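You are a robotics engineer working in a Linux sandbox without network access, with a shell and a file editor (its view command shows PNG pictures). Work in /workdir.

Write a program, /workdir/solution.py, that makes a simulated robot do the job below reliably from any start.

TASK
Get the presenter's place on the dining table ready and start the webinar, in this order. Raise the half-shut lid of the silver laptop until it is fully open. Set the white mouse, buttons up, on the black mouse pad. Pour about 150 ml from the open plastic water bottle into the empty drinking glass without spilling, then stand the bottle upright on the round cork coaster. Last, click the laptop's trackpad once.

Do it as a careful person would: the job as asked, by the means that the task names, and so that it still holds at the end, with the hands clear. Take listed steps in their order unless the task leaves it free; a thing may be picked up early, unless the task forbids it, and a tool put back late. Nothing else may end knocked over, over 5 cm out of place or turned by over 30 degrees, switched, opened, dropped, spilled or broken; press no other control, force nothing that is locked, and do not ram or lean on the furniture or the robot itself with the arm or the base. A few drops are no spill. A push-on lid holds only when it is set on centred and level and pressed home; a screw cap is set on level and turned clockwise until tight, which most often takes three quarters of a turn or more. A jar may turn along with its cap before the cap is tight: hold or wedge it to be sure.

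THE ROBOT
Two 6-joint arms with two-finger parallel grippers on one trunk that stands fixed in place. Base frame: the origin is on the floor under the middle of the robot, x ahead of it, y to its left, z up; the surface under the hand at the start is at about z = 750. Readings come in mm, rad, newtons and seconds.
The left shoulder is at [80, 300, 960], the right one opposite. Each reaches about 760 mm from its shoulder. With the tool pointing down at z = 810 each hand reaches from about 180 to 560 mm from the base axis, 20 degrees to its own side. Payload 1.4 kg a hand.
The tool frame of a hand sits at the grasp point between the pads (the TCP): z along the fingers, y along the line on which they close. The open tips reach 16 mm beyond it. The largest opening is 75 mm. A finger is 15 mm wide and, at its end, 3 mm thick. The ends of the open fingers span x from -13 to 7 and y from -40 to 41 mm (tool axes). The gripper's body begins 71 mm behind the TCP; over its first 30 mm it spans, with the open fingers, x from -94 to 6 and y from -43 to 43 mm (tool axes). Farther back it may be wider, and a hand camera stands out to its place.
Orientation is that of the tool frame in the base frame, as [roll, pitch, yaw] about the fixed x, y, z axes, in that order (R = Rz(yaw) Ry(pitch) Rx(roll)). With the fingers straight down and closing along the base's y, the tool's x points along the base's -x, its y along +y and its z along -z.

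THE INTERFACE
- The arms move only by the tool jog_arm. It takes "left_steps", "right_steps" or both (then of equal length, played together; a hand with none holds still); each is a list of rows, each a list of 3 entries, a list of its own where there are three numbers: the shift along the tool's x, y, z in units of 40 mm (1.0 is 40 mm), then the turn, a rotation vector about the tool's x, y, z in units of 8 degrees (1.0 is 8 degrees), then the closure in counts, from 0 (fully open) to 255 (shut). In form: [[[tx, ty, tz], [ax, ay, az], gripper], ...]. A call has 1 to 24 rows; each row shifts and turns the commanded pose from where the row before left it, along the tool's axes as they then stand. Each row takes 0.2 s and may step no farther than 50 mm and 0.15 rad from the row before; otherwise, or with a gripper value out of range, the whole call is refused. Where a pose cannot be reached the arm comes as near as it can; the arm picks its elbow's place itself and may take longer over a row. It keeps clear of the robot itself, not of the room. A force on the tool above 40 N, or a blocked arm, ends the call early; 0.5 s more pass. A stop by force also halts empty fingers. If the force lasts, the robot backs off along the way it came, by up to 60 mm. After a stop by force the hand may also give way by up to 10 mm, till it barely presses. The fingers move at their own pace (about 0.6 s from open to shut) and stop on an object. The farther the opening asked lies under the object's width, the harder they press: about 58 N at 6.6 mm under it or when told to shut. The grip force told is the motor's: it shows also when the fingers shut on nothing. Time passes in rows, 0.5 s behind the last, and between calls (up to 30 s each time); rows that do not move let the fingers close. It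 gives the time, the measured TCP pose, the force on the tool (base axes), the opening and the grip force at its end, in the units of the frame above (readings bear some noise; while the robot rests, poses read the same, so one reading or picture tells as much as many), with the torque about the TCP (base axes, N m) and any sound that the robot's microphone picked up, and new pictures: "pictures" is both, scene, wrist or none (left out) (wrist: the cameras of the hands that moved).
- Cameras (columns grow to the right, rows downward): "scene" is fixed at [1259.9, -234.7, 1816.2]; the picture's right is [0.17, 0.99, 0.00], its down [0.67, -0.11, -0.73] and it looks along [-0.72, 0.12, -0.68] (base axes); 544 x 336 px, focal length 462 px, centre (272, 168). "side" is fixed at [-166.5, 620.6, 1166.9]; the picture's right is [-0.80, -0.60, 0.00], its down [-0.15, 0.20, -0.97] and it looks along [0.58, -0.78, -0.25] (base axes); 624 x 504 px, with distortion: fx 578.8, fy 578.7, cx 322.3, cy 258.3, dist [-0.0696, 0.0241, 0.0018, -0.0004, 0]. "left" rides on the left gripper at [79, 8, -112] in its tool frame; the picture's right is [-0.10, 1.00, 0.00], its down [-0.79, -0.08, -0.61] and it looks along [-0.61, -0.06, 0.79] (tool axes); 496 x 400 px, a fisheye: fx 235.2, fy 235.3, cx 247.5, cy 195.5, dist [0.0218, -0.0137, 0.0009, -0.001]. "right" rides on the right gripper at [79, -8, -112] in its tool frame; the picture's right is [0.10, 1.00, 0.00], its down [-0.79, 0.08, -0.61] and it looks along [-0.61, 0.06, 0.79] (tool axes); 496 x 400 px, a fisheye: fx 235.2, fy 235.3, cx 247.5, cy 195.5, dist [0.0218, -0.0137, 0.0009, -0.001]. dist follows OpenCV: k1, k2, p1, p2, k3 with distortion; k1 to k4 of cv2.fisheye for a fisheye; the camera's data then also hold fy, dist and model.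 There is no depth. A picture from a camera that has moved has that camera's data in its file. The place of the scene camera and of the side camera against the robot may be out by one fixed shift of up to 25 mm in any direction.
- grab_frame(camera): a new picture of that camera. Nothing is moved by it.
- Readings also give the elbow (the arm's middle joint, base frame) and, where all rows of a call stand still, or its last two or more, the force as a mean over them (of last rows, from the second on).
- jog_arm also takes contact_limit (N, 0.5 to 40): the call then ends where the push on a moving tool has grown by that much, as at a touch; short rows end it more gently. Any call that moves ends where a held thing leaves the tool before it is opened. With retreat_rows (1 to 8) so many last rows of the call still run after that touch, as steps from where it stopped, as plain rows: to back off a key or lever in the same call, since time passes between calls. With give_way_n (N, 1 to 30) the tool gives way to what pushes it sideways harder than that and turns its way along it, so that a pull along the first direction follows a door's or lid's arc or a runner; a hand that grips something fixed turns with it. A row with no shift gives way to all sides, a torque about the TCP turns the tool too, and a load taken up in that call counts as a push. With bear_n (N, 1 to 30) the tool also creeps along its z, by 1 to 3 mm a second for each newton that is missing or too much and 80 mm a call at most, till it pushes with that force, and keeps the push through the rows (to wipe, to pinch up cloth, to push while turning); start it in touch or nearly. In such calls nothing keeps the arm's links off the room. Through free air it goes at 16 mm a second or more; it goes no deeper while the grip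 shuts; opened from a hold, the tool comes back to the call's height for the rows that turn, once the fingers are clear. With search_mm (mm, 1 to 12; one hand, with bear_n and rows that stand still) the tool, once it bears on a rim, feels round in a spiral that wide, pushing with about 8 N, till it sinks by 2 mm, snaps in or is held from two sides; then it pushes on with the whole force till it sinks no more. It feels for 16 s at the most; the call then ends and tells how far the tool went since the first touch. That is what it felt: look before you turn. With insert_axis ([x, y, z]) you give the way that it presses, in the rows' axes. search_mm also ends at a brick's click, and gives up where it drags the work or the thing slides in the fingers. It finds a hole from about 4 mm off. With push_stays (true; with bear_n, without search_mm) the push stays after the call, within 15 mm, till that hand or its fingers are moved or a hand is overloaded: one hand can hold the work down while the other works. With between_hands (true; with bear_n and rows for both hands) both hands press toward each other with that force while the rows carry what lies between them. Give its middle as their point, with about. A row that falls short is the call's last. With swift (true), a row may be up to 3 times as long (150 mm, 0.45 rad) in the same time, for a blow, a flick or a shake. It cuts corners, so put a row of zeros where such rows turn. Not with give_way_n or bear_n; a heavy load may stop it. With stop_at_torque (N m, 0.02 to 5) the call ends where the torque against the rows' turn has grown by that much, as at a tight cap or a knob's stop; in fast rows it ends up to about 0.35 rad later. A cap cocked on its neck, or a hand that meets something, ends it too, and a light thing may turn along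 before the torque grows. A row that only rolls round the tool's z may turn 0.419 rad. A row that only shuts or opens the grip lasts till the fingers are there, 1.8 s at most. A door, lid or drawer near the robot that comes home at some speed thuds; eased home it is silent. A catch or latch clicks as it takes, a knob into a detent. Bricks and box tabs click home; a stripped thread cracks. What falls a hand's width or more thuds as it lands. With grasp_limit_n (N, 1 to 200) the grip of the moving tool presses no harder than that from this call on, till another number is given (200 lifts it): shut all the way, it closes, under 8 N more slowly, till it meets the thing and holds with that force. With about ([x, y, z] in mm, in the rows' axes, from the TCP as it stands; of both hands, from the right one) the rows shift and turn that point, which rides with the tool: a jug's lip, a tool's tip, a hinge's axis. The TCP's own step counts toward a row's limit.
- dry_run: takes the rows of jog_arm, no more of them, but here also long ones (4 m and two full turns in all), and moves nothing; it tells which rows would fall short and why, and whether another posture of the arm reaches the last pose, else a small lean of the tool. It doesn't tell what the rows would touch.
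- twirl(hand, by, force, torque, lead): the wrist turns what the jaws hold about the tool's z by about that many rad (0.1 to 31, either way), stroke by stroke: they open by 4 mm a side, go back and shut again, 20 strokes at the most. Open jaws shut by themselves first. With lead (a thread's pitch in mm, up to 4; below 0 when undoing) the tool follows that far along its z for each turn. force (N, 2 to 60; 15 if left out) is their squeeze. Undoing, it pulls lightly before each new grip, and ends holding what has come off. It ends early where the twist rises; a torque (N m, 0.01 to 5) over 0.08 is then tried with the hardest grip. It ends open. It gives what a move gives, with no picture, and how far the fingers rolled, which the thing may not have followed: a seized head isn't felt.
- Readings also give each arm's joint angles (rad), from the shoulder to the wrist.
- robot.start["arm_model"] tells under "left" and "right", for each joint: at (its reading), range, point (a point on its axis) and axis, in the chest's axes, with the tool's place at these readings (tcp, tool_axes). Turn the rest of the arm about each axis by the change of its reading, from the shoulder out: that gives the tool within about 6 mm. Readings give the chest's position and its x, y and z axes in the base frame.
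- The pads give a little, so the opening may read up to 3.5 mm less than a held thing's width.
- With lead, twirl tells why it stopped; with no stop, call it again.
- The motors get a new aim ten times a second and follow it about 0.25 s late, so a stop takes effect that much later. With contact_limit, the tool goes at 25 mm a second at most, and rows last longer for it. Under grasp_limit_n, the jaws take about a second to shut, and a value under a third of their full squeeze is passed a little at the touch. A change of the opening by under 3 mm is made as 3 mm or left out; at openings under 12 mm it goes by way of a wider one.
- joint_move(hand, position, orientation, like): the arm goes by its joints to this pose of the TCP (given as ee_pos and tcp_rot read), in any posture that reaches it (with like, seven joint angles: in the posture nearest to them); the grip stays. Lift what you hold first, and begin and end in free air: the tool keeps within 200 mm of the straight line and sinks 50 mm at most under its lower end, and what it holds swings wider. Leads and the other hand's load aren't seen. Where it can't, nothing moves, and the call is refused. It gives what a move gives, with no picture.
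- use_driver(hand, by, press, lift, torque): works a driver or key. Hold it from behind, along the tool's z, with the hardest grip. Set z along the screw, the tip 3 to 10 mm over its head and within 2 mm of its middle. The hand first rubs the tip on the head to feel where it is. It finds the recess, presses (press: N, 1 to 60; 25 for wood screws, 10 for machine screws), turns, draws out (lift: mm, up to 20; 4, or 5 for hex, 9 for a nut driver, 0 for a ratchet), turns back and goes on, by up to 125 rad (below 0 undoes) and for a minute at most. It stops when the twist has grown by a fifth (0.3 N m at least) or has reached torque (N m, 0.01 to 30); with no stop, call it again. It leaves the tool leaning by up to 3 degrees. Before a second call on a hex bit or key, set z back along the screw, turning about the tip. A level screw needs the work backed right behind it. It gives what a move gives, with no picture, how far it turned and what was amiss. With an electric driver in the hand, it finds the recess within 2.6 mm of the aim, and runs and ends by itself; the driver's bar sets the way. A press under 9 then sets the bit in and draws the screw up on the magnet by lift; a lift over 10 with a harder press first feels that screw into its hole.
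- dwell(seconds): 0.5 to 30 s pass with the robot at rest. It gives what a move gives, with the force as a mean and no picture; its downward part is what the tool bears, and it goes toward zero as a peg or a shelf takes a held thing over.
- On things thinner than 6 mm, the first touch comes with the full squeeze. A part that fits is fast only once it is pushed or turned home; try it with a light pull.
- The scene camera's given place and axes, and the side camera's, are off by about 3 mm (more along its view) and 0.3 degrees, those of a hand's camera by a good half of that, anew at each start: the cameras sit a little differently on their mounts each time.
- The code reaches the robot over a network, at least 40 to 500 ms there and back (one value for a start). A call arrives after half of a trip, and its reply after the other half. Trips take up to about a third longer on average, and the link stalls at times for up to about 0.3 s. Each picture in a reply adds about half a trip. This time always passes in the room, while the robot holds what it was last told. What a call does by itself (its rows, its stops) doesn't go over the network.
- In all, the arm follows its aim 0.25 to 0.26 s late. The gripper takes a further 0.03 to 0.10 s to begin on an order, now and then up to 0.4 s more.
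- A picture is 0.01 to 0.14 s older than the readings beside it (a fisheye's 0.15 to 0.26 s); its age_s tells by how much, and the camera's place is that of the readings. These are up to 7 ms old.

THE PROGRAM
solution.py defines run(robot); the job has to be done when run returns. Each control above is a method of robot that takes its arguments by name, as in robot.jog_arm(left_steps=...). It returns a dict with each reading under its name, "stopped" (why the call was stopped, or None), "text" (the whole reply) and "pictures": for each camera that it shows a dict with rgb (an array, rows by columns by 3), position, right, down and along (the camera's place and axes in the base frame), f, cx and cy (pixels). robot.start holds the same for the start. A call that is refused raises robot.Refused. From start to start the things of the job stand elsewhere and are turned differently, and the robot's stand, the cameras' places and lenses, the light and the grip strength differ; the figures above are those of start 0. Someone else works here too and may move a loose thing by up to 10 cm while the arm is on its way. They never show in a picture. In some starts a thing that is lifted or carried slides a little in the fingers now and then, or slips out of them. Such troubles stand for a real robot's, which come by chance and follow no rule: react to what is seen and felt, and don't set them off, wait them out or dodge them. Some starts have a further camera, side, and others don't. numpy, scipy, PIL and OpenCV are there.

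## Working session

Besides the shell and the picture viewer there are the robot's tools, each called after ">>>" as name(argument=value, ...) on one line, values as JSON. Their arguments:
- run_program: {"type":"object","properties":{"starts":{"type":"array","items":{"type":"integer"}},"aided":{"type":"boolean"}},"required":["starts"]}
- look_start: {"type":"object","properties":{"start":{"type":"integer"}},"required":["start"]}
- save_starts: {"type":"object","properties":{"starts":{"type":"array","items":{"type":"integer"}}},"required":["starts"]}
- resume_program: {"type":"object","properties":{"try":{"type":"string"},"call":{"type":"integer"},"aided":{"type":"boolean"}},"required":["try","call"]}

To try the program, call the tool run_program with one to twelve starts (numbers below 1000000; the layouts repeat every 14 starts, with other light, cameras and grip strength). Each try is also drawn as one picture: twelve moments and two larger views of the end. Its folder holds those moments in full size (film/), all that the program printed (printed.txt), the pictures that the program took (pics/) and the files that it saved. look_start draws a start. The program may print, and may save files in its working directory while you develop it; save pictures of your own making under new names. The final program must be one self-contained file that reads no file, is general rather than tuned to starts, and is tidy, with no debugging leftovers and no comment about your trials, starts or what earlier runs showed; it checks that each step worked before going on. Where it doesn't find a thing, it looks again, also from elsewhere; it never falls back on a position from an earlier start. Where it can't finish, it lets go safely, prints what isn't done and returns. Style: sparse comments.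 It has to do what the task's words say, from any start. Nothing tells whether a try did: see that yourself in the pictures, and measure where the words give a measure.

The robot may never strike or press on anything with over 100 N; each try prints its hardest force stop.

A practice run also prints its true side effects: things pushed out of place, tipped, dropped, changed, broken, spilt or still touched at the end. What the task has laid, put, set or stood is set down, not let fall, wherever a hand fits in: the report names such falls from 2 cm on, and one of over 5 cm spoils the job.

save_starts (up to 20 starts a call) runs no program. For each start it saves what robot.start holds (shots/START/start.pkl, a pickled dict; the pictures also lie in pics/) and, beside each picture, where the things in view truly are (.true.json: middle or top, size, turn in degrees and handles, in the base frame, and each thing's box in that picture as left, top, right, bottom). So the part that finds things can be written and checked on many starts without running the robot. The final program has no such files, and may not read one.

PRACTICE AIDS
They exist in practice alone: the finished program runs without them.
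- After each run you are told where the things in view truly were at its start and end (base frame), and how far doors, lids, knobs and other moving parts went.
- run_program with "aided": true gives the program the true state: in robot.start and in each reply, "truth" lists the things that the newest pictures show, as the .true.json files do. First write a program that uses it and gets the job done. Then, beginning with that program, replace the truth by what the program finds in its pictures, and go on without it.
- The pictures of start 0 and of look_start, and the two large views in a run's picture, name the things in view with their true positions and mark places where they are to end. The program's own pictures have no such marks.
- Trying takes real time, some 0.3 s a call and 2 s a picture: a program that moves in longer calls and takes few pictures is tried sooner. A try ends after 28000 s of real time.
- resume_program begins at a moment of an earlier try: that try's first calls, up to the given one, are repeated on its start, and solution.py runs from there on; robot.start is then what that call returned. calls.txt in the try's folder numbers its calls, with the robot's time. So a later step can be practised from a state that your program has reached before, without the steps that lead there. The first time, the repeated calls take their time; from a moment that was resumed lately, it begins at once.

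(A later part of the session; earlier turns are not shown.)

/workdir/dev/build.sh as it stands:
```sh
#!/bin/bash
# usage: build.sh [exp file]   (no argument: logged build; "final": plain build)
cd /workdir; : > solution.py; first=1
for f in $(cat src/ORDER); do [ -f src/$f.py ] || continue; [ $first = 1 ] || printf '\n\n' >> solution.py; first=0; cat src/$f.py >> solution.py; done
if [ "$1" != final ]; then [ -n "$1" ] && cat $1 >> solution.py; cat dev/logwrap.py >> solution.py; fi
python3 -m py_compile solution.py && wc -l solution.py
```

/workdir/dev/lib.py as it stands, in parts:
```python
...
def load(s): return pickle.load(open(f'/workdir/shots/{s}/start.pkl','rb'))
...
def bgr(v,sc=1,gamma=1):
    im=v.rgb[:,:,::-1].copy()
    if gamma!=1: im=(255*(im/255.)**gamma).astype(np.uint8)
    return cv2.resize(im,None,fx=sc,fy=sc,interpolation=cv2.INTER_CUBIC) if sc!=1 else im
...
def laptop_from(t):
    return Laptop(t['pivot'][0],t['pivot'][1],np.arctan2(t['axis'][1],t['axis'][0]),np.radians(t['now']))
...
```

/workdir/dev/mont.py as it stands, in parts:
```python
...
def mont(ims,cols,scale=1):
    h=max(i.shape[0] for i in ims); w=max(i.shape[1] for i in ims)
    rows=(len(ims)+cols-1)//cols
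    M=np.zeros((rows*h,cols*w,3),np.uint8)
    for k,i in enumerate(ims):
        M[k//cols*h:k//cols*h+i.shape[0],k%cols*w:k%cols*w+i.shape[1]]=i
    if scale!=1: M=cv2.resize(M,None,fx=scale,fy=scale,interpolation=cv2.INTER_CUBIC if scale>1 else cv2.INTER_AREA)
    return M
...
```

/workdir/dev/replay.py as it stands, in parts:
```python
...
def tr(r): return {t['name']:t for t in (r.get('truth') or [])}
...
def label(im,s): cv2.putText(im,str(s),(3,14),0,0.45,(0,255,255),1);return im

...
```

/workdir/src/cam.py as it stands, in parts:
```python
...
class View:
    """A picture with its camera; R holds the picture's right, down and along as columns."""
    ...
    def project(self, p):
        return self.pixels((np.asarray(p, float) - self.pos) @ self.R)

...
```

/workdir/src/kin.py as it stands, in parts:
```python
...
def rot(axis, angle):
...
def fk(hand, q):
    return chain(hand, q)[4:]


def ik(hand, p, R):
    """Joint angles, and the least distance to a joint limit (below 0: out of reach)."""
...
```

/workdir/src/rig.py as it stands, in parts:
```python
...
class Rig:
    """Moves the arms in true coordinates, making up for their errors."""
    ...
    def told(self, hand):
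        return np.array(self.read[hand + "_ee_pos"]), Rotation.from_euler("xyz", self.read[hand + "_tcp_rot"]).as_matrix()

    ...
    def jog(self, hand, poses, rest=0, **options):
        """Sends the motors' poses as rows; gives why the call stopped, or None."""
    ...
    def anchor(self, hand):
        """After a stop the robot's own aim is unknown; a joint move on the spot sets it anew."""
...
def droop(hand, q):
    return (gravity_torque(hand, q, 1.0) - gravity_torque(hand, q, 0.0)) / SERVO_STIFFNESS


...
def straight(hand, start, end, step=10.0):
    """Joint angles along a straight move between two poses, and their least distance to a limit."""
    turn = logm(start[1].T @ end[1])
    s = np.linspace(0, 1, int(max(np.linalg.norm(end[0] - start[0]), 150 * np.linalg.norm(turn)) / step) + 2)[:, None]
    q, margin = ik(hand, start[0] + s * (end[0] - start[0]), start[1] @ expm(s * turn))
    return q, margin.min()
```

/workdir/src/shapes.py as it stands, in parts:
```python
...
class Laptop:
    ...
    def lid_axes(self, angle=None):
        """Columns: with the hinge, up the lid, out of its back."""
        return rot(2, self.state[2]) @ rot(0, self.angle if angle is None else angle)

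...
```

View /workdir/view/b.png

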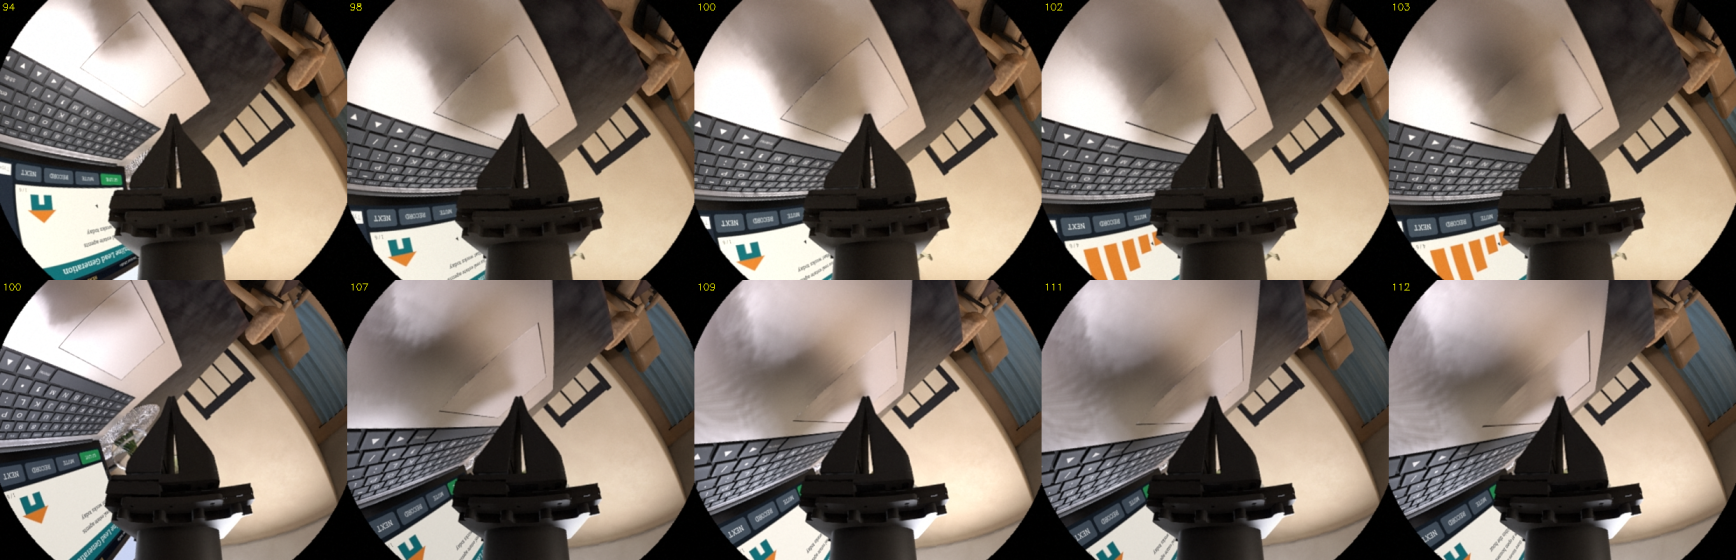

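```bash
cd /workdir; python3 - <<'EOF'
import pickle,glob
for f in sorted(glob.glob('runs/0*/log.pkl')):
    if '008_' in f or '009_' in f: continue
    log=pickle.load(open(f,'rb'))
    H=[(n,r.get('heard'),[l for l in r['text'].split('\n') if l.startswith('heard')]) for n,(a,k,r) in enumerate(log) if 'heard' in r.get('text','') or 'heard' in r]
    print(f,H)
print([k for k in log[292][2]])
EOF
```

```text
runs/003_start3/log.pkl []
runs/003_start6/log.pkl []
runs/004_start9/log.pkl []
runs/005_start4/log.pkl []
runs/006_start4/log.pkl []
runs/007_start4/log.pkl []
runs/010_start0/log.pkl [(102, 'click', ['heard: click'])]
runs/010_start9/log.pkl []
runs/011_start0/log.pkl []
runs/012_start1/log.pkl []
runs/013_start28/log.pkl [(292, 'click, click', ['heard: click, click'])]
runs/013_start31/log.pkl [(317, 'click, click', ['heard: click, click']), (318, 'click', ['heard: click'])]
runs/013_start38/log.pkl [(318, 'click, click', ['heard: click, click'])]
['stopped', 'text', 'taken', 'truth', 'pictures']
```

```bash
cd /workdir; cat > exp/e10.py <<'EOF'

def run(robot):
    robot.start=dict(robot.start,pictures=dict.fromkeys(('left','right')))
    g=Rig(robot);h='left';p,R=g.told(h)
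    g.aim[h]=(p+[0,0,15],R);g.grip[h]=255;g.anchor(h)
    q0=ik(h,p-[0,0,17],R)[0];d=droop(h,q0)
    at=lambda kg:fk(h,q0-kg*d)
    print('per kg',at(1)[0]-at(0)[0])
    g.jog(h,[at(0.5)],2);g.robot.grab_frame(camera='left')
    for n,m,deep in ((3,3,-0.7),(6,3,-0.7),(2,2,-0.7),(12,6,-0.7),(3,3,-1.0)):
        g.jog(h,[at(k) for k in np.linspace(0.5,deep,n+1)[1:]],1,pictures='wrist');a=(g.read.get('heard'),g.told(h)[0]-p,g.read['left_contact_force'])
        g.jog(h,[at(k) for k in np.linspace(deep,0.5,m+1)[1:]],1,pictures='wrist');print(n,m,deep,*a,g.read.get('heard'),g.told(h)[0]-p)
EOF
dev/build.sh exp/e10.py
```

```text
1769 solution.py
```

>>> resume_program(try="013_start28", call=291, aided=true)

```text
start 28: the program ran to its end; ended at 341 s after 8 calls; force stops 0; side effects: none; picture: runs/014_start28/film.png
truly, at the start (base frame, mm): laptop lid middle [596.0, 61.0, 847.0], turned to 44.8 degrees (shut 0.0, open 105.0); computer mouse middle [275.0, -55.0, 764.0], turned -47.0 degrees; mouse pad middle [324.0, 152.0, 762.0], turned 0.0 degrees; water bottle middle [566.0, -298.0, 856.0], turned -83.0 degrees; drinking glass middle [282.0, -175.0, 805.0], turned 102.0 degrees; cork coaster middle [371.0, -409.0, 753.0], turned -109.0 degrees; trackpad middle [651.0, 159.0, 765.0], slid to -0.0 (shut 0.0, open 1.0); enter key middle [493.0, 128.0, 764.0], slid to -0.0 (shut 0.0, open 2.0); backslash key middle [478.0, 115.0, 764.0], slid to -0.0 (shut 0.0, open 2.0); lid middle [550.0, -450.0, 756.0], turned 0.0 degrees; right bracket key middle [495.0, 105.0, 764.0], slid to -0.0 (shut 0.0, open 2.0); delete key middle [473.0, 95.0, 764.0], slid to -0.0 (shut 0.0, open 2.0); power key middle [460.0, 83.0, 764.0], slid to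 -0.0 (shut 0.0, open 2.0); left bracket key middle [511.0, 96.0, 764.0], slid to -0.0 (shut 0.0, open 2.0); equals key middle [494.0, 84.0, 764.0], slid to -0.0 (shut 0.0, open 2.0); louder key middle [478.0, 73.0, 764.0], slid to -0.0 (shut 0.0, open 2.0)
truly, at the end (base frame, mm): laptop lid middle [538.0, -41.0, 869.0], turned to 107.8 degrees (shut 0.0, open 105.0); computer mouse middle [319.0, 132.0, 768.0], turned -74.0 degrees; mouse pad middle [324.0, 152.0, 762.0], turned 0.0 degrees; water bottle middle [371.0, -410.0, 862.0], turned -53.0 degrees; drinking glass middle [282.0, -175.0, 805.0], turned 102.0 degrees; cork coaster middle [371.0, -409.0, 753.0], turned -109.0 degrees; trackpad middle [651.0, 157.0, 766.0], slid to -0.0 (shut 0.0, open 1.0); space key middle [631.0, 92.0, 765.0], slid to -0.0 (shut 0.0, open 2.0); laptop middle [617.0, 96.0, 759.0], turned 150.0 degrees; B key middle [617.0, 78.0, 765.0], slid to -0.0 (shut 0.0, open 2.0); V key middle [634.0, 68.0, 765.0], slid to -0.0 (shut 0.0, open 2.0); N key middle [601.0, 87.0, 765.0], slid to -0.0 (shut 0.0, open 2.0); C key middle [651.0, 59.0, 766.0], slid to -0.0 (shut 0.0, open 2.0); menu key middle [573.0, 125.0, 765.0], slid to -0.0 (shut 0.0, open 2.0); M key middle [584.0, 97.0, 765.0], slid to -0.0 (shut 0.0, open 2.0); alt key middle [692.0, 58.0, 766.0], slid to -0.0 (shut 0.0, open 2.0)
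truly, parts that move: laptop lid turns from 0 (shut) to 105 (open) degrees: 44.8 at the start, 44.8 to 107.8 on the way, 107.8 at the end; trackpad slides from 0 (shut) to 1 (open) mm: -0 at the start, -0 to 1 on the way, -0 at the end; enter key slides from 0 (shut) to 2 (open) mm: -0 at the start, -0 to -0 on the way, -0 at the end; backslash key slides from 0 (shut) to 2 (open) mm: -0 at the start, -0 to -0 on the way, -0 at the end; right bracket key slides from 0 (shut) to 2 (open) mm: -0 at the start, -0 to -0 on the way, -0 at the end; delete key slides from 0 (shut) to 2 (open) mm: -0 at the start, -0 to -0 on the way, -0 at the end; power key slides from 0 (shut) to 2 (open) mm: -0 at the start, -0 to -0 on the way, -0 at the end; left bracket key slides from 0 (shut) to 2 (open) mm: -0 at the start, -0 to -0 on the way, -0 at the end
per kg [ 44.4 -11.8  88. ]
3 3 -0.7 click, click [ -6.9   0.5 -24. ] [3.6, -1.8, 8.5] None [18.2 -5.7 10.4]
6 3 -0.7 click [ -4.3   1.4 -23.4] [4.5, -1.2, 7.3] None [15.7 -4.4  6.4]
Traceback (most recent call last):
  File "solution.py", line 1766, in run
    try: _run(L)
         ~~~~^^^
  File "solution.py", line 1704, in run
    g.jog(h,[at(k) for k in np.linspace(0.5,deep,n+1)[1:]],1,pictures='wrist');a=(g.read.get('heard'),g.told(h)[0]-p,g.read['left_contact_force'])
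    ~~~~~^^^^^^^^^^^^^^^^^^^^^^^^^^^^^^^^^^^^^^^^^^^^^^^^^^^^^^^^^^^^^^^^^^^^^
  File "solution.py", line 549, in jog
    self.read = self.robot.jog_arm(**{hand + "_steps": rows}, **options)
                ~~~~~~~~~~~~~~~~~~^^^^^^^^^^^^^^^^^^^^^^^^^^^^^^^^^^^^^^
  File "solution.py", line 1718, in call
    r=f(**k); self.log.append((name,k,r))
Refused: row 1 steps farther than a row can; nothing moved
```

```bash
cd /workdir; cat > dev/slides.py <<'EOF'
exec(open('/workdir/dev/replay.py').read())
ims=[]
for run in sys.argv[1:]:
    log=pickle.load(open(f'/workdir/runs/{run}/log.pkl','rb'));L=None
    for n,(name,k,r) in enumerate(log):
        t=tr(r).get('laptop lid')
        if t: L=laptop_from(t)
        p=r.get('pictures',{}).get('left')
        if p and L:
            v=View(p,'left',np.zeros(6));u,w=np.meshgrid(np.arange(200.,-130,-1.3),np.arange(260.,10,-1.3))
            ims.append(label(cv2.remap(bgr(v),v.project(L.hinge+np.stack([u,w,0*u],-1)@L.lid_axes().T).astype(np.float32),None,cv2.INTER_CUBIC),f'{run[:3]} {n}'))
cv2.imwrite('view/b.png',mont(ims,6,1))
EOF
python3 dev/slides.py 014_start28
```

```text
(no output)
```

View /workdir/view/b.png

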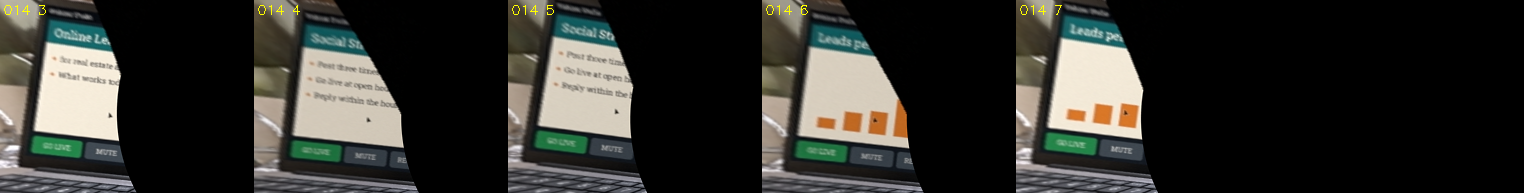

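```bash
cd /workdir; cat > exp/e10.py <<'EOF'

def run(robot):
    robot.start=dict(robot.start,pictures=dict.fromkeys(('left','right')))
    g=Rig(robot);h='left';p,R=g.told(h);rng=np.random.default_rng(1)
    g.aim[h]=(p+[0,0,15],R);g.grip[h]=255;g.anchor(h)
    out={}
    for i in range(30):
        n=(9,14,20,7,5)[i%5]
        q0=ik(h,p-[0,0,17]+rng.uniform(-1,1,3)*[8,8,5],R)[0];d=droop(h,q0)
        at=lambda kg:fk(h,q0-kg*d)
        g.jog(h,[at(0.3)],1)
        g.jog(h,[at(k) for k in np.r_[np.linspace(0.3,-0.7,n+1)[1:],-0.7,np.linspace(-0.7,0.3,4)[1:]]],0,**({'pictures':'wrist'} if i<11 else {}))
        out.setdefault(n,[]).append((g.read.get('heard') or '').count('click'))
    print(out)
EOF
dev/build.sh exp/e10.py
```

```text
1771 solution.py
```

>>> resume_program(try="013_start28", call=291, aided=true)

```text
start 28: the program ran to its end; ended at 470 s after 61 calls; force stops 1, the hardest at 40 N; side effects: none; picture: runs/015_start28/film.png
truly, at the start (base frame, mm): laptop lid middle [596.0, 61.0, 847.0], turned to 44.8 degrees (shut 0.0, open 105.0); computer mouse middle [275.0, -55.0, 764.0], turned -47.0 degrees; mouse pad middle [324.0, 152.0, 762.0], turned 0.0 degrees; water bottle middle [566.0, -298.0, 856.0], turned -83.0 degrees; drinking glass middle [282.0, -175.0, 805.0], turned 102.0 degrees; cork coaster middle [371.0, -409.0, 753.0], turned -109.0 degrees; trackpad middle [651.0, 159.0, 765.0], slid to -0.0 (shut 0.0, open 1.0); enter key middle [493.0, 128.0, 764.0], slid to -0.0 (shut 0.0, open 2.0); backslash key middle [478.0, 115.0, 764.0], slid to -0.0 (shut 0.0, open 2.0); lid middle [550.0, -450.0, 756.0], turned 0.0 degrees; right bracket key middle [495.0, 105.0, 764.0], slid to -0.0 (shut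 0.0, open 2.0); delete key middle [473.0, 95.0, 764.0], slid to -0.0 (shut 0.0, open 2.0); power key middle [460.0, 83.0, 764.0], slid to -0.0 (shut 0.0, open 2.0); left bracket key middle [511.0, 96.0, 764.0], slid to -0.0 (shut 0.0, open 2.0); equals key middle [494.0, 84.0, 764.0], slid to -0.0 (shut 0.0, open 2.0); louder key middle [478.0, 73.0, 764.0], slid to -0.0 (shut 0.0, open 2.0)
truly, at the end (base frame, mm): laptop lid middle [538.0, -42.0, 868.0], turned to 108.4 degrees (shut 0.0, open 105.0); computer mouse middle [319.0, 132.0, 768.0], turned -74.0 degrees; mouse pad middle [324.0, 152.0, 762.0], turned 0.0 degrees; water bottle middle [371.0, -410.0, 862.0], turned -53.0 degrees; drinking glass middle [282.0, -175.0, 805.0], turned 102.0 degrees; cork coaster middle [371.0, -409.0, 753.0], turned -109.0 degrees; trackpad middle [651.0, 157.0, 766.0], slid to -0.0 (shut 0.0, open 1.0); space key middle [631.0, 92.0, 765.0], slid to -0.0 (shut 0.0, open 2.0); laptop middle [617.0, 96.0, 759.0], turned 150.0 degrees; N key middle [601.0, 87.0, 765.0], slid to -0.0 (shut 0.0, open 2.0); menu key middle [573.0, 125.0, 765.0], slid to -0.0 (shut 0.0, open 2.0); B key middle [617.0, 78.0, 765.0], slid to -0.0 (shut 0.0, open 2.0); M key middle [584.0, 97.0, 765.0], slid to -0.0 (shut 0.0, open 2.0); V key middle [634.0, 68.0, 766.0], slid to -0.0 (shut 0.0, open 2.0); comma key middle [567.0, 106.0, 765.0], slid to -0.0 (shut 0.0, open 2.0); left arrow key middle [556.0, 135.0, 765.0], slid to -0.0 (shut 0.0, open 2.0)
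truly, parts that move: laptop lid turns from 0 (shut) to 105 (open) degrees: 44.8 at the start, 44.8 to 108.4 on the way, 108.4 at the end; trackpad slides from 0 (shut) to 1 (open) mm: -0 at the start, -0 to -0 on the way, -0 at the end; enter key slides from 0 (shut) to 2 (open) mm: -0 at the start, -0 to -0 on the way, -0 at the end; backslash key slides from 0 (shut) to 2 (open) mm: -0 at the start, -0 to -0 on the way, -0 at the end; right bracket key slides from 0 (shut) to 2 (open) mm: -0 at the start, -0 to -0 on the way, -0 at the end; delete key slides from 0 (shut) to 2 (open) mm: -0 at the start, -0 to -0 on the way, -0 at the end; power key slides from 0 (shut) to 2 (open) mm: -0 at the start, -0 to -0 on the way, -0 at the end; left bracket key slides from 0 (shut) to 2 (open) mm: -0 at the start, -0 to -0 on the way, -0 at the end
{9: [1, 1, 1, 1, 2, 1], 14: [1, 1, 1, 1, 1, 3], 20: [2, 1, 1, 1, 2, 1], 7: [1, 1, 1, 1, 1, 1], 5: [1, 1, 1, 1, 1, 1]}
```

```bash
cd /workdir; python3 dev/slides.py 015_start28
```

```text
(no output)
```

View /workdir/view/b.png

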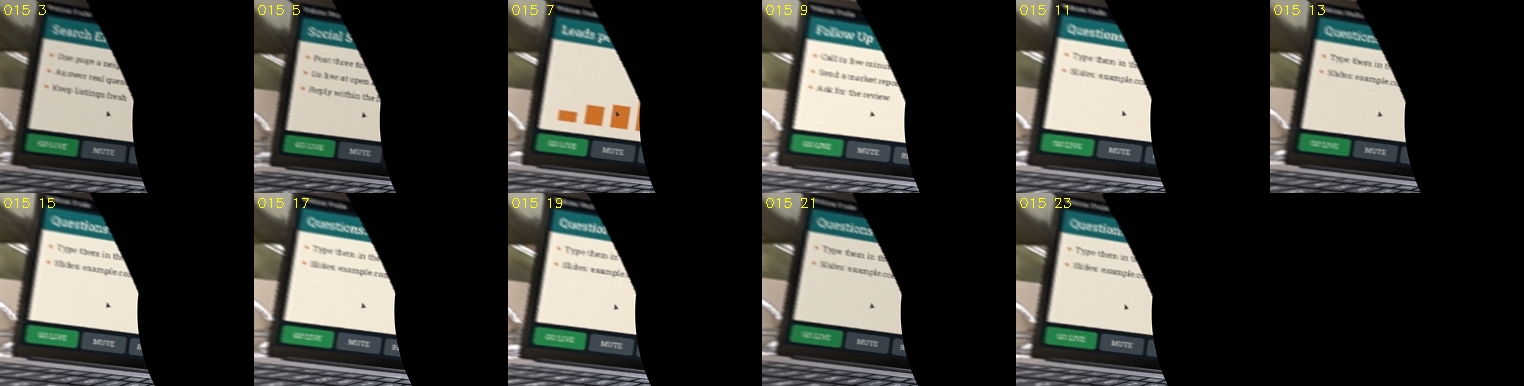

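```bash
cd /workdir; grep -n STOP runs/015_start28/trace.txt; cat > exp/e10.py <<'EOF'

def run(robot):
    robot.start=dict(robot.start,pictures=dict.fromkeys(('left','right')))
    g=Rig(robot);h='left';p,R=g.told(h);rng=np.random.default_rng(2)
    g.aim[h]=(p+[0,0,15],R);g.grip[h]=255;g.anchor(h)
    out={}
    for i in range(80):
        v=(55,70,85,100)[i%4]
        R2=rot(2,rng.uniform(-0.15,0.15))@R@rot(1,rng.uniform(-0.12,0.05))
        q0,m=ik(h,p-[0,0,17]+rng.uniform(-1,1,3)*[8,8,5],R2);d=droop(h,q0)
        at=lambda kg:fk(h,q0-kg*d);per=np.linalg.norm(at(0.5)[0]-at(-0.5)[0])
        a=g.aim[h];b=at(0.35);g.jog(h,list(zip(*fk(h,straight(h,a,b,25)[0][1:]))),1)
        K=0.35-np.arange(1,12)*0.2*v/per;K=K[K>-0.75]
        s=g.jog(h,[at(k) for k in K],0);c=(g.read.get('heard') or '').count('click')
        if s: g.aim[h]=(g.told(h)[0]+[0,0,25],R2);g.anchor(h)
        else: g.jog(h,[at(k) for k in np.linspace(K[-1],0.35,4)[1:]],0)
        out.setdefault(v,[]).append(f"{c}{'s' if s else ''}{'+' if g.read.get('heard') else ''}")
    for k in out: print(k,' '.join(out[k]))
EOF
dev/build.sh exp/e10.py
```

```text
1:41 STOP stopped in row 4 (left hand): the force on the tool passed its limit at 40 N (the readings are from 
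1775 solution.py
```

>>> resume_program(try="013_start28", call=291)

```text
start 28: the program ran to its end; ended at 423 s after 65 calls; force stops 1, the hardest at 40 N; side effects: none; picture: runs/016_start28/film.png
truly, at the start (base frame, mm): laptop lid middle [596.0, 61.0, 847.0], turned to 44.8 degrees (shut 0.0, open 105.0); computer mouse middle [275.0, -55.0, 764.0], turned -47.0 degrees; mouse pad middle [324.0, 152.0, 762.0], turned 0.0 degrees; water bottle middle [566.0, -298.0, 856.0], turned -83.0 degrees; drinking glass middle [282.0, -175.0, 805.0], turned 102.0 degrees; cork coaster middle [371.0, -409.0, 753.0], turned -109.0 degrees; trackpad middle [651.0, 159.0, 765.0], slid to -0.0 (shut 0.0, open 1.0); enter key middle [493.0, 128.0, 764.0], slid to -0.0 (shut 0.0, open 2.0); backslash key middle [478.0, 115.0, 764.0], slid to -0.0 (shut 0.0, open 2.0); lid middle [550.0, -450.0, 756.0], turned 0.0 degrees; right bracket key middle [495.0, 105.0, 764.0], slid to -0.0 (shut 0.0, open 2.0); delete key middle [473.0, 95.0, 764.0], slid to -0.0 (shut 0.0, open 2.0); power key middle [460.0, 83.0, 764.0], slid to -0.0 (shut 0.0, open 2.0); left bracket key middle [511.0, 96.0, 764.0], slid to -0.0 (shut 0.0, open 2.0); equals key middle [494.0, 84.0, 764.0], slid to -0.0 (shut 0.0, open 2.0); louder key middle [478.0, 73.0, 764.0], slid to -0.0 (shut 0.0, open 2.0)
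truly, at the end (base frame, mm): laptop lid middle [538.0, -41.0, 869.0], turned to 108.1 degrees (shut 0.0, open 105.0); computer mouse middle [319.0, 132.0, 768.0], turned -74.0 degrees; mouse pad middle [324.0, 152.0, 762.0], turned 0.0 degrees; water bottle middle [371.0, -410.0, 862.0], turned -53.0 degrees; drinking glass middle [282.0, -175.0, 805.0], turned 102.0 degrees; cork coaster middle [371.0, -409.0, 753.0], turned -109.0 degrees; trackpad middle [651.0, 157.0, 766.0], slid to -0.0 (shut 0.0, open 1.0); space key middle [631.0, 92.0, 765.0], slid to -0.0 (shut 0.0, open 2.0); laptop middle [617.0, 97.0, 759.0], turned 150.0 degrees; B key middle [617.0, 78.0, 765.0], slid to -0.0 (shut 0.0, open 2.0); V key middle [634.0, 68.0, 766.0], slid to -0.0 (shut 0.0, open 2.0); N key middle [601.0, 87.0, 765.0], slid to -0.0 (shut 0.0, open 2.0); C key middle [651.0, 59.0, 766.0], slid to -0.0 (shut 0.0, open 2.0); menu key middle [573.0, 125.0, 765.0], slid to -0.0 (shut 0.0, open 2.0); M key middle [584.0, 97.0, 765.0], slid to -0.0 (shut 0.0, open 2.0); alt key middle [691.0, 58.0, 766.0], slid to -0.0 (shut 0.0, open 2.0)
truly, parts that move: laptop lid turns from 0 (shut) to 105 (open) degrees: 44.8 at the start, 44.8 to 108.1 on the way, 108.1 at the end; trackpad slides from 0 (shut) to 1 (open) mm: -0 at the start, -0 to 1 on the way, -0 at the end; enter key slides from 0 (shut) to 2 (open) mm: -0 at the start, -0 to -0 on the way, -0 at the end; backslash key slides from 0 (shut) to 2 (open) mm: -0 at the start, -0 to -0 on the way, -0 at the end; right bracket key slides from 0 (shut) to 2 (open) mm: -0 at the start, -0 to -0 on the way, -0 at the end; delete key slides from 0 (shut) to 2 (open) mm: -0 at the start, -0 to -0 on the way, -0 at the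 end; power key slides from 0 (shut) to 2 (open) mm: -0 at the start, -0 to -0 on the way, -0 at the end; left bracket key slides from 0 (shut) to 2 (open) mm: -0 at the start, -0 to -0 on the way, -0 at the end
Traceback (most recent call last):
  File "solution.py", line 1772, in run
    try: _run(L)
         ~~~~^^^
  File "solution.py", line 1705, in run
    a=g.aim[h];b=at(0.35);g.jog(h,list(zip(*fk(h,straight(h,a,b,25)[0][1:]))),1)
                          ~~~~~^^^^^^^^^^^^^^^^^^^^^^^^^^^^^^^^^^^^^^^^^^^^^^^^^
  File "solution.py", line 549, in jog
    self.read = self.robot.jog_arm(**{hand + "_steps": rows}, **options)
                ~~~~~~~~~~~~~~~~~~^^^^^^^^^^^^^^^^^^^^^^^^^^^^^^^^^^^^^^
  File "solution.py", line 1724, in call
    r=f(**k); self.log.append((name,k,r))
Refused: row 1 steps farther than a row can; nothing moved
```

```bash
cd /workdir; ls; ls src dev exp runs | head -150; wc -l src/*.py
```

```text
__pycache__
cache
dev
exp
pics
runs
shots
solution.py
src
start0
view
dev:
a1.py
a10.py
a11.py
a12.py
a13.py
a14.py
a15.py
a16.py
a17.py
a18.py
a19.py
a2.py
a20.py
a21.py
a22.py
a23.py
a24.py
a25.py
a26.py
a3.py
a4.py
a5.py
a6.py
a7.py
a8.py
a9.py
all.sh
am.py
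ba0.py
build.sh
fit0.py
gauge.py
grip.py
grip2.py
ideal.py
lay.py
lib.py
logwrap.py
m1.py
m2.py
mask.py
mkcache.py
mont.py
ov.py
replay.py
scr.py
see0.py
show.py
slides.py
summ.py
t_cal.py
t_kin.py
t_plan.py
t_plan2.py
t_see.py
t_van.py
top.py
v1.py

exp:
_t.py
common.py
e1.py
e10.py
e2.py
e3.py
e4.py
e5.py
e6.py
e7.py
e8.py
e9.py

runs:
002_start0
003_start3
003_start6
004_start9
005_start4
006_start4
007_start4
008_start14
008_start15
008_start16
008_start17
008_start19
008_start20
008_start21
009_start18
009_start22
009_start23
009_start24
009_start25
009_start26
009_start27
010_start0
010_start9
011_start0
012_start1
013_start28
013_start31
013_start38
014_start28
015_start28
016_start28

src:
ORDER
calib.py
cam.py
head.py
job.py
kin.py
plan.py
rig.py
see.py
shapes.py
watch.py
world.py
  176 src/calib.py
   87 src/cam.py
    9 src/head.py
  357 src/job.py
  109 src/kin.py
  138 src/plan.py
  154 src/rig.py
  255 src/see.py
   88 src/shapes.py
  137 src/watch.py
  163 src/world.py
 1673 total
```

```bash
cd /workdir; cat src/job.py
```

```text
GRIPS = [(np.radians(18), 105, 14), (np.radians(8), 105, 5), (np.radians(24), 112, 10)]
POUR_LEVEL = np.interp(150, millilitres(LEVELS), LEVELS)
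NOTHING = np.zeros((0, 4))


class Job:
    """The steps of the work. Each ends with a look at its result, and is done anew while that is wanting."""

    def __init__(self, robot):
        self.rig = Rig(robot)
        self.world = World(self.rig)
        self.watch = Watch(self.world)
        self.at = self.world.at
        self.hand = self.thing = self.grip = self.width = None
        self.level, self.clicked = GLASS_FLOOR, False

    def to_do(self):
        at = self.at
        steps = [("open the laptop", self.open_lid, "laptop" in at and at["laptop"][3] > LID_OPEN - 0.03),
                 ("set the mouse on its pad", self.move_mouse, self.lies_on("mouse", "pad", 40)),
                 ("pour the water", self.pour, self.level > POUR_LEVEL - 6),
                 ("stand the bottle on the coaster", self.stand_bottle, self.lies_on("bottle", "coaster", 15)),
                 ("click the trackpad", self.click, self.clicked)]
        return [(words, step) for words, step, done in steps if not done]

    def lies_on(self, name, base, within):
        if not {name, base} <= set(self.at) - self.watch.lost:
            return False
        return np.linalg.norm(self.at[name][:2] - self.seat(base)[:2]) < within

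    def seat(self, base):
        place = self.at[base]
        return place + COASTER_TOP * UP if base == "coaster" else place[:3] + rot(2, place[3]) @ [-20, 0, PAD_TOP]

    def work(self):
        self.watch.survey()
        tries = collections.Counter()
        while self.to_do():
            words, step = self.to_do()[0]
            tries[words] += 1
            if tries[words] > 10:
                raise Trouble(f"too many attempts to {words}")
            try:
                self.take_stock()
                if (words, step) == self.to_do()[0]:
                    step()
            except Again as reason:
                print(f"Trying anew to {words}: {reason}")

    def take_stock(self):
        self.notice_loss()
        for hand in self.free_hands():
            self.rig.fingers(hand, 75)
            self.watch.park(hand)
        for name in sorted(self.watch.lost):
            self.watch.seek(name)

    def finish(self):
        self.notice_loss()
        if self.thing:
            self.put_aside()
        for hand in SIDE:
            self.rig.fingers(hand, 75)
            self.watch.park(hand)

    def free_hands(self):
        return [hand for hand in SIDE if not self.thing or hand != self.hand]

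    def choose(self, rank, *args):
        """The free hand whose plan rates best, and that plan."""
        plans = [(score, hand, *plan) for hand in self.free_hands() for score, *plan in rank(self.world, hand, *args) if score > 0]
        if not plans:
            raise Trouble("neither hand has room for the next move")
        return max(plans, key=lambda plan: plan[0])[1:]

    def keep_near(self, *places):
        self.world.depth = max(place[0] for place in places) + 100

    def move(self, hand, p, R, speed=60.0, **options):
        self.watch.glide(hand, straight(hand, self.rig.pose(hand), (p, R))[0], speed, **options)

    def back_off(self, hand, p, R):
        self.rig.anchor(hand)
        self.rig.glide(hand, straight(hand, self.rig.pose(hand), (p, R))[0], 70)

    def reach(self, hand, name, plan, opening, pause):
        """Moves in along the planned poses, with a fresh look at the thing from the first one and at the pause."""
        P, R = plan()
        entry = P[0], R[0]
        self.rig.fingers(hand, opening)
        self.watch.travel(hand, ik(hand, *entry)[0])
        try:
            for k in (0, pause):
                if k:
                    self.move(hand, P[k], R[k], keep_trim=True)
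                self.watch.check(name)
                P, R = plan()
                if np.linalg.norm(logm(R[0].T @ entry[1])) > 0.25:
                    raise Again(f"the {name} has turned")
                self.rig.settle(hand, P[k], R[k])
            self.move(hand, P[-1], R[-1], 40, keep_trim=True)
            self.rig.settle(hand, P[-1], R[-1], tries=3)
        except Again:
            self.back_off(hand, *entry)
            raise
        return entry

    def take(self, hand, name, grip, entry, force, width, kg, lift):
        rig, opening = self.rig, self.rig.gap(hand)
        if abs(rig.fingers(hand, 0, grasp_limit_n=force) - width) > 6:
            rig.fingers(hand, opening)
            self.back_off(hand, *entry)
            raise Again(f"the fingers missed the {name}")
        self.hand, self.thing, self.grip, self.width = hand, name, grip, rig.gap(hand)
        self.world.held[hand] = bottle_balls(grip) if name == "bottle" else mouse_balls(grip)
        rig.load[hand] = kg
        del self.at[name]
        p, R = rig.pose(hand)
        self.move(hand, p + lift * UP, R, 25)
        self.feel()

    def feel(self):
        if abs(self.rig.gap(self.hand) - self.width) > 6:
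            raise Again(f"the {self.thing} has slipped")

    def let_go(self, place):
        self.at[self.thing], self.thing = place, None
        self.world.held[self.hand], self.rig.load[self.hand] = NOTHING, 0.0

    def notice_loss(self):
        """Where the fingers have lost their thing, takes them away from it and has it looked for."""
        if self.thing and abs(self.rig.gap(self.hand) - self.width) > 6:
            name, (p, R) = self.thing, self.rig.pose(self.hand)
            self.watch.lost.add(name)
            if name == "mouse":
                self.let_go(np.r_[p[:2], TABLE, np.arctan2(R[0, 1], -R[1, 1])])
                self.back_off(self.hand, p + 90 * UP, R)
            else:
                self.let_go(np.r_[(p + R @ bottle_grip(*self.grip)[0])[:2], TABLE])
                self.rig.fingers(self.hand, 75)
                self.back_off(self.hand, p - 85 * R[:, 2], R)

    def carry(self, p, R):
        path = self.world.level_route(self.hand, self.rig.pose(self.hand), (p, R))
        if path is None:
            raise Again(f"no clear way for the {self.thing}")
        self.watch.follow(self.hand, path, 100, turn=0.45, ease=True)
        self.feel()

    def set_down(self, place, P, R, opening):
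        """Lowers the held thing to the last of the poses till its weight is off the hand, and leaves by the first."""
        rig, hand = self.rig, self.hand
        rig.settle(hand, P[-1] + 16 * UP, R[-1])
        self.feel()
        self.move(hand, P[-1] - 2 * UP, R[-1], 20, keep_trim=True)
        rig.settle(hand, P[-1] - 2 * UP, R[-1], 3, 2)
        self.let_go(place)
        rig.glide(hand, straight(hand, rig.pose(hand), (P[-1] - 3 * UP, R[-1]))[0], 10)
        rig.fingers(hand, opening)
        self.back_off(hand, P[0], R[0])

    def put_aside(self):
        """Sets the held thing down on the nearest bare place."""
        places, (p, _) = self.watch.places, self.rig.pose(self.hand)
        room = np.min([distance(places + 15 * UP) for name, distance in self.world.things().items() if name != "table"], 0)
        for place in sorted(places[room > 75], key=lambda place: np.linalg.norm(place - p))[:200:25]:
            with contextlib.suppress(Again, Trouble):
                return self.put_bottle(place) if self.thing == "bottle" else self.put_mouse(place)

    def open_lid(self):
        rig, world = self.rig, self.world
        self.watch.check("laptop")
        laptop = world.laptop
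        self.keep_near(*(laptop.hinge + end * LAPTOP_WIDTH / 2 * laptop.along + LAPTOP_DEPTH * laptop.front for end in (-1, 1)))
        hand, fork = self.choose(rank_forks)
        self.reach(hand, "laptop", lambda: fork_poses(world.laptop, fork, world.laptop.angle, np.linspace(110, 0, 6)), FORK_GAP, 2)

        def swing(by):
            start = fork_angle(world.laptop, rig.pose(hand)[0])
            P, R = fork_poses(world.laptop, fork, start + np.linspace(0, by, 2 + int(abs(by) / 0.1))[1:])
            stopped = rig.glide(hand, [rig.joints(hand), *ik(hand, P, R)[0]], 70, 0.3, keep_trim=by > 0)
            return stopped or rig.settle(hand, P[-1], R[-1], 4, 1) > 25

        try:
            for play in (FORK_PLAY, 0, 0):
                if swing(LID_OPEN + 0.05 - world.laptop.angle + play):
                    raise Again("the lid is stuck")
                self.watch.check("laptop")
                if world.laptop.angle > LID_OPEN:
                    break
        finally:
            rig.anchor(hand)
            swing(-FORK_PLAY)
            p, R = rig.pose(hand)
            self.back_off(hand, p - 110 * R[:, 2], R)
        self.watch.check("laptop")

    def move_mouse(self):
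        world, at = self.world, self.at
        if self.thing != "mouse":
            self.watch.check("mouse", "pad")
            self.keep_near(at["mouse"], at["pad"], world.laptop.hinge)
            hand, hold = self.choose(rank_mouse_holds, self.seat("pad"))
            entry = self.reach(hand, "mouse", lambda: from_above(mouse_pose(at["mouse"], hold)), 70, 2)
            self.take(hand, "mouse", hold, entry, 20, 56, 0.09, 22)
        self.put_mouse(self.seat("pad"), "pad")
        self.watch.check("mouse")

    def put_mouse(self, spot, *base):
        hand = self.hand
        score, place = rank_mouse_puts(self.world, hand, spot, self.grip, self.rig.joints(hand)[5])[0]
        if score < 0:
            raise Trouble("the mouse cannot be set down there")
        P, R = from_above(mouse_pose(place, self.grip))
        self.carry(P[-1] + 18 * UP, R[-1])
        self.watch.check(*base)
        self.set_down(place, P, R, 70)

    def plan_bottle(self, pouring):
        """The hand and the grip that suit all that is still to be done with the bottle."""
        world, found = self.world, []
        for hand, grip in itertools.product(self.free_hands(), GRIPS):
            pick = rank_stands(world, hand, grip, self.at["bottle"], ("bottle",))[0]
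            score = min(pick[0], rank_stands(world, hand, grip, self.seat("coaster"), ("bottle",))[0][0])
            if pouring and score > 0:
                score = min(score, rank_pours(world, hand, grip)[0][0])
            found.append((score - 3 * GRIPS.index(grip), hand, grip, *pick[1:]))
        if max(found)[0] < -6:
            raise Trouble("neither hand has room to handle the bottle")
        return max(found)[1:]

    def pick_bottle(self, hand, grip, heading, lift):
        entry = self.reach(hand, "bottle", lambda: approach_poses(bottle_pose(grip, self.at["bottle"], heading), lift), 75, 2)
        self.take(hand, "bottle", grip, entry, 35, 62, 0.4, 28)
        self.rig.load[hand] = np.clip(self.rig.weigh(hand), 0.15, 0.6)

    def sight_grip(self, views):
        self.grip, fit = fit_grip(views, self.rig.pose(self.hand), self.grip)
        self.world.held[self.hand] = bottle_balls(self.grip)
        return fit

    def plan_pour(self):
        """How to pour, and from where the other hand's camera sees the glass all the while."""
        world, glass, observer, plans = self.world, self.at["glass"], other_hand(self.hand), []
        points = glass + np.array([0, 35, 70, 125])[:, None] * UP
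        for score, toward, spin in rank_pours(world, self.hand, self.grip):
            if score > -6 and all(np.cos(toward - plan[1]) < 0.9 or abs(spin - plan[2]) > 1 for plan in plans) and len(plans) < 10:
                Q = ik(self.hand, *pour_poses(self.grip, glass, toward, spin, np.radians(np.arange(0, 111, 10))))[0]
                places = world.vantages(observer, points, 215, 0.4, None, ("glass", "other"), [world.other_arm(observer, Q)], [world.other_arm(observer, Q[4:])])
                plans.append((score - (1.5 * places[0][0] if places else 1000), toward, spin, places))
        if not any(plan[3] for plan in plans):
            raise Trouble("there is no room to pour with the glass in view")
        return max(plans, key=lambda plan: plan[0])[1:]

    def pour(self):
        rig, watch, at = self.rig, self.watch, self.at
        watch.check("glass", *({"bottle"} & set(at)))
        if not self.thing:
            self.keep_near(at["glass"], at["bottle"], at["coaster"])
            self.pick_bottle(*self.plan_bottle(True))
        hand, observer = self.hand, other_hand(self.hand)
        self.keep_near(at["glass"], at["coaster"], rig.pose(hand)[0])
        self.sight_grip([rig.look(hand)])
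        toward, spin, places = self.plan_pour()

        def poses(*degrees):
            return pour_poses(self.grip, at["glass"], toward, spin, np.radians(degrees))

        def lean(degrees, turn, **options):
            axis = rig.pose(hand)[1] @ bottle_grip(*self.grip)[1]
            start = np.degrees(np.arctan2(np.hypot(*axis[:2]), axis[2]))
            P, R = poses(*np.linspace(start, degrees, 2 + int(abs(degrees - start) / 6))[1:])
            return rig.glide(hand, [rig.joints(hand), *ik(hand, P, R)[0]], 100, turn, **options)

        self.carry(*(part[0] for part in poses(0)))
        if not watch.visit(observer, places):
            raise Again("no way to a view of the glass")
        watch.check("glass")
        try:
            lean(45, 0.35, ease=True)
            views = watch.check("glass")
            self.sight_grip([views[hand], views[observer]])
            self.trickle(lean, observer)
        finally:
            rig.anchor(hand)
            lean(50, 0.45, keep_trim=True)
            lean(0, 0.35, ease=True)

    def trickle(self, lean, observer):
        """Tips the bottle bit by bit, the slower the nearer the water comes to its mark."""
        rig, tilt, rate = self.rig, 45.0, 0.0
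        gauge = Gauge(rig.snap(observer), self.at["glass"], self.level)
        then = rig.read["time_s"]
        while self.level + rate < POUR_LEVEL - 1:
            tilt += np.clip(0.045 * (POUR_LEVEL - self.level - 3 * rate), 0.1, 1.5) if gauge.wet else 2
            if tilt > 110:
                raise Trouble("the bottle is empty")
            if lean(tilt, 0.15, keep_trim=True):
                raise Again(rig.read["stopped"])
            self.feel()
            rise = gauge.update(rig.snap(observer)) - self.level
            rate, then = max(rise, 0) / (rig.read["time_s"] - then), rig.read["time_s"]
            self.level = gauge.level

    def stand_bottle(self):
        if not self.thing:
            self.watch.check("bottle", "coaster")
            self.pick_bottle(*self.plan_bottle(False))
        self.watch.check("coaster")
        self.put_bottle(self.seat("coaster"), "coaster")
        self.watch.check("bottle")

    def put_bottle(self, foot, *base):
        rig, hand = self.rig, self.hand
        self.sight_grip([rig.look(hand)])
        score, heading, lift = rank_stands(self.world, hand, self.grip, foot, ())[0]
        if score < -6:
            raise Trouble("the bottle cannot be stood there")
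        self.carry(*bottle_pose(self.grip, foot + 22 * UP, heading))
        self.sight_grip(list(self.watch.check().values()))
        self.set_down(foot, *approach_poses(bottle_pose(self.grip, foot, heading), lift), 75)

    def screen(self, hand, q):
        self.watch.travel(hand, q)
        return [screen_picture(self.rig.look(name), self.world.laptop) for name in [hand] + self.watch.fixed]

    def click(self):
        rig, world = self.rig, self.world
        self.watch.check("laptop")
        laptop = world.laptop
        self.keep_near(*(laptop.hinge + end * LAPTOP_WIDTH / 2 * laptop.along + LAPTOP_DEPTH * laptop.front for end in (-1, 1)))
        hand, spot, axes = self.choose(rank_presses)
        points = laptop.hinge + np.array([[-90, 135, 0], [90, 135, 0], [0, 60, 0], [0, 210, 0]]) @ laptop.lid_axes().T
        self.watch.visit(hand, world.vantages(hand, points, 330, 0.45, (np.arctan2(laptop.front[1], laptop.front[0]), 0.5), ("lid", "laptop")))
        vantage = rig.joints(hand)
        before = self.screen(hand, vantage)
        entry = self.reach(hand, "laptop", lambda: press_poses(spot, axes, np.array([70, 35, 12])), 0, 1)
        p, R = press_poses(spot, axes, np.array([-36]))
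        self.clicked = True
        rig.glide(hand, straight(hand, rig.pose(hand), (p[0], R[0]))[0], 45, keep_trim=True, rest=2)
        resisted = rig.pose(hand)[0][2] - p[0][2]
        self.back_off(hand, *entry)
        rig.fingers(hand, 75)
        after = self.screen(hand, vantage)
        print("resisted", resisted, [(m & n).mean().round(2) for (a, m), (b, n) in zip(before, after)], [np.abs(a - b).mean().round(1) for (a, m), (b, n) in zip(before, after)])
        rig.robot.notes.append(("screen", before, after))


def run(robot):
    job = Job(robot)
    for part in (job.work, job.finish):
        try:
            part()
        except (Trouble, Again, robot.Refused) as reason:
            print("Stopped:", reason)
    left = [words for words, _ in job.to_do()]
    print("Not done: " + "; ".join(left) if left else f"All done, with about {millilitres(job.level):.0f} ml in the glass.")
```

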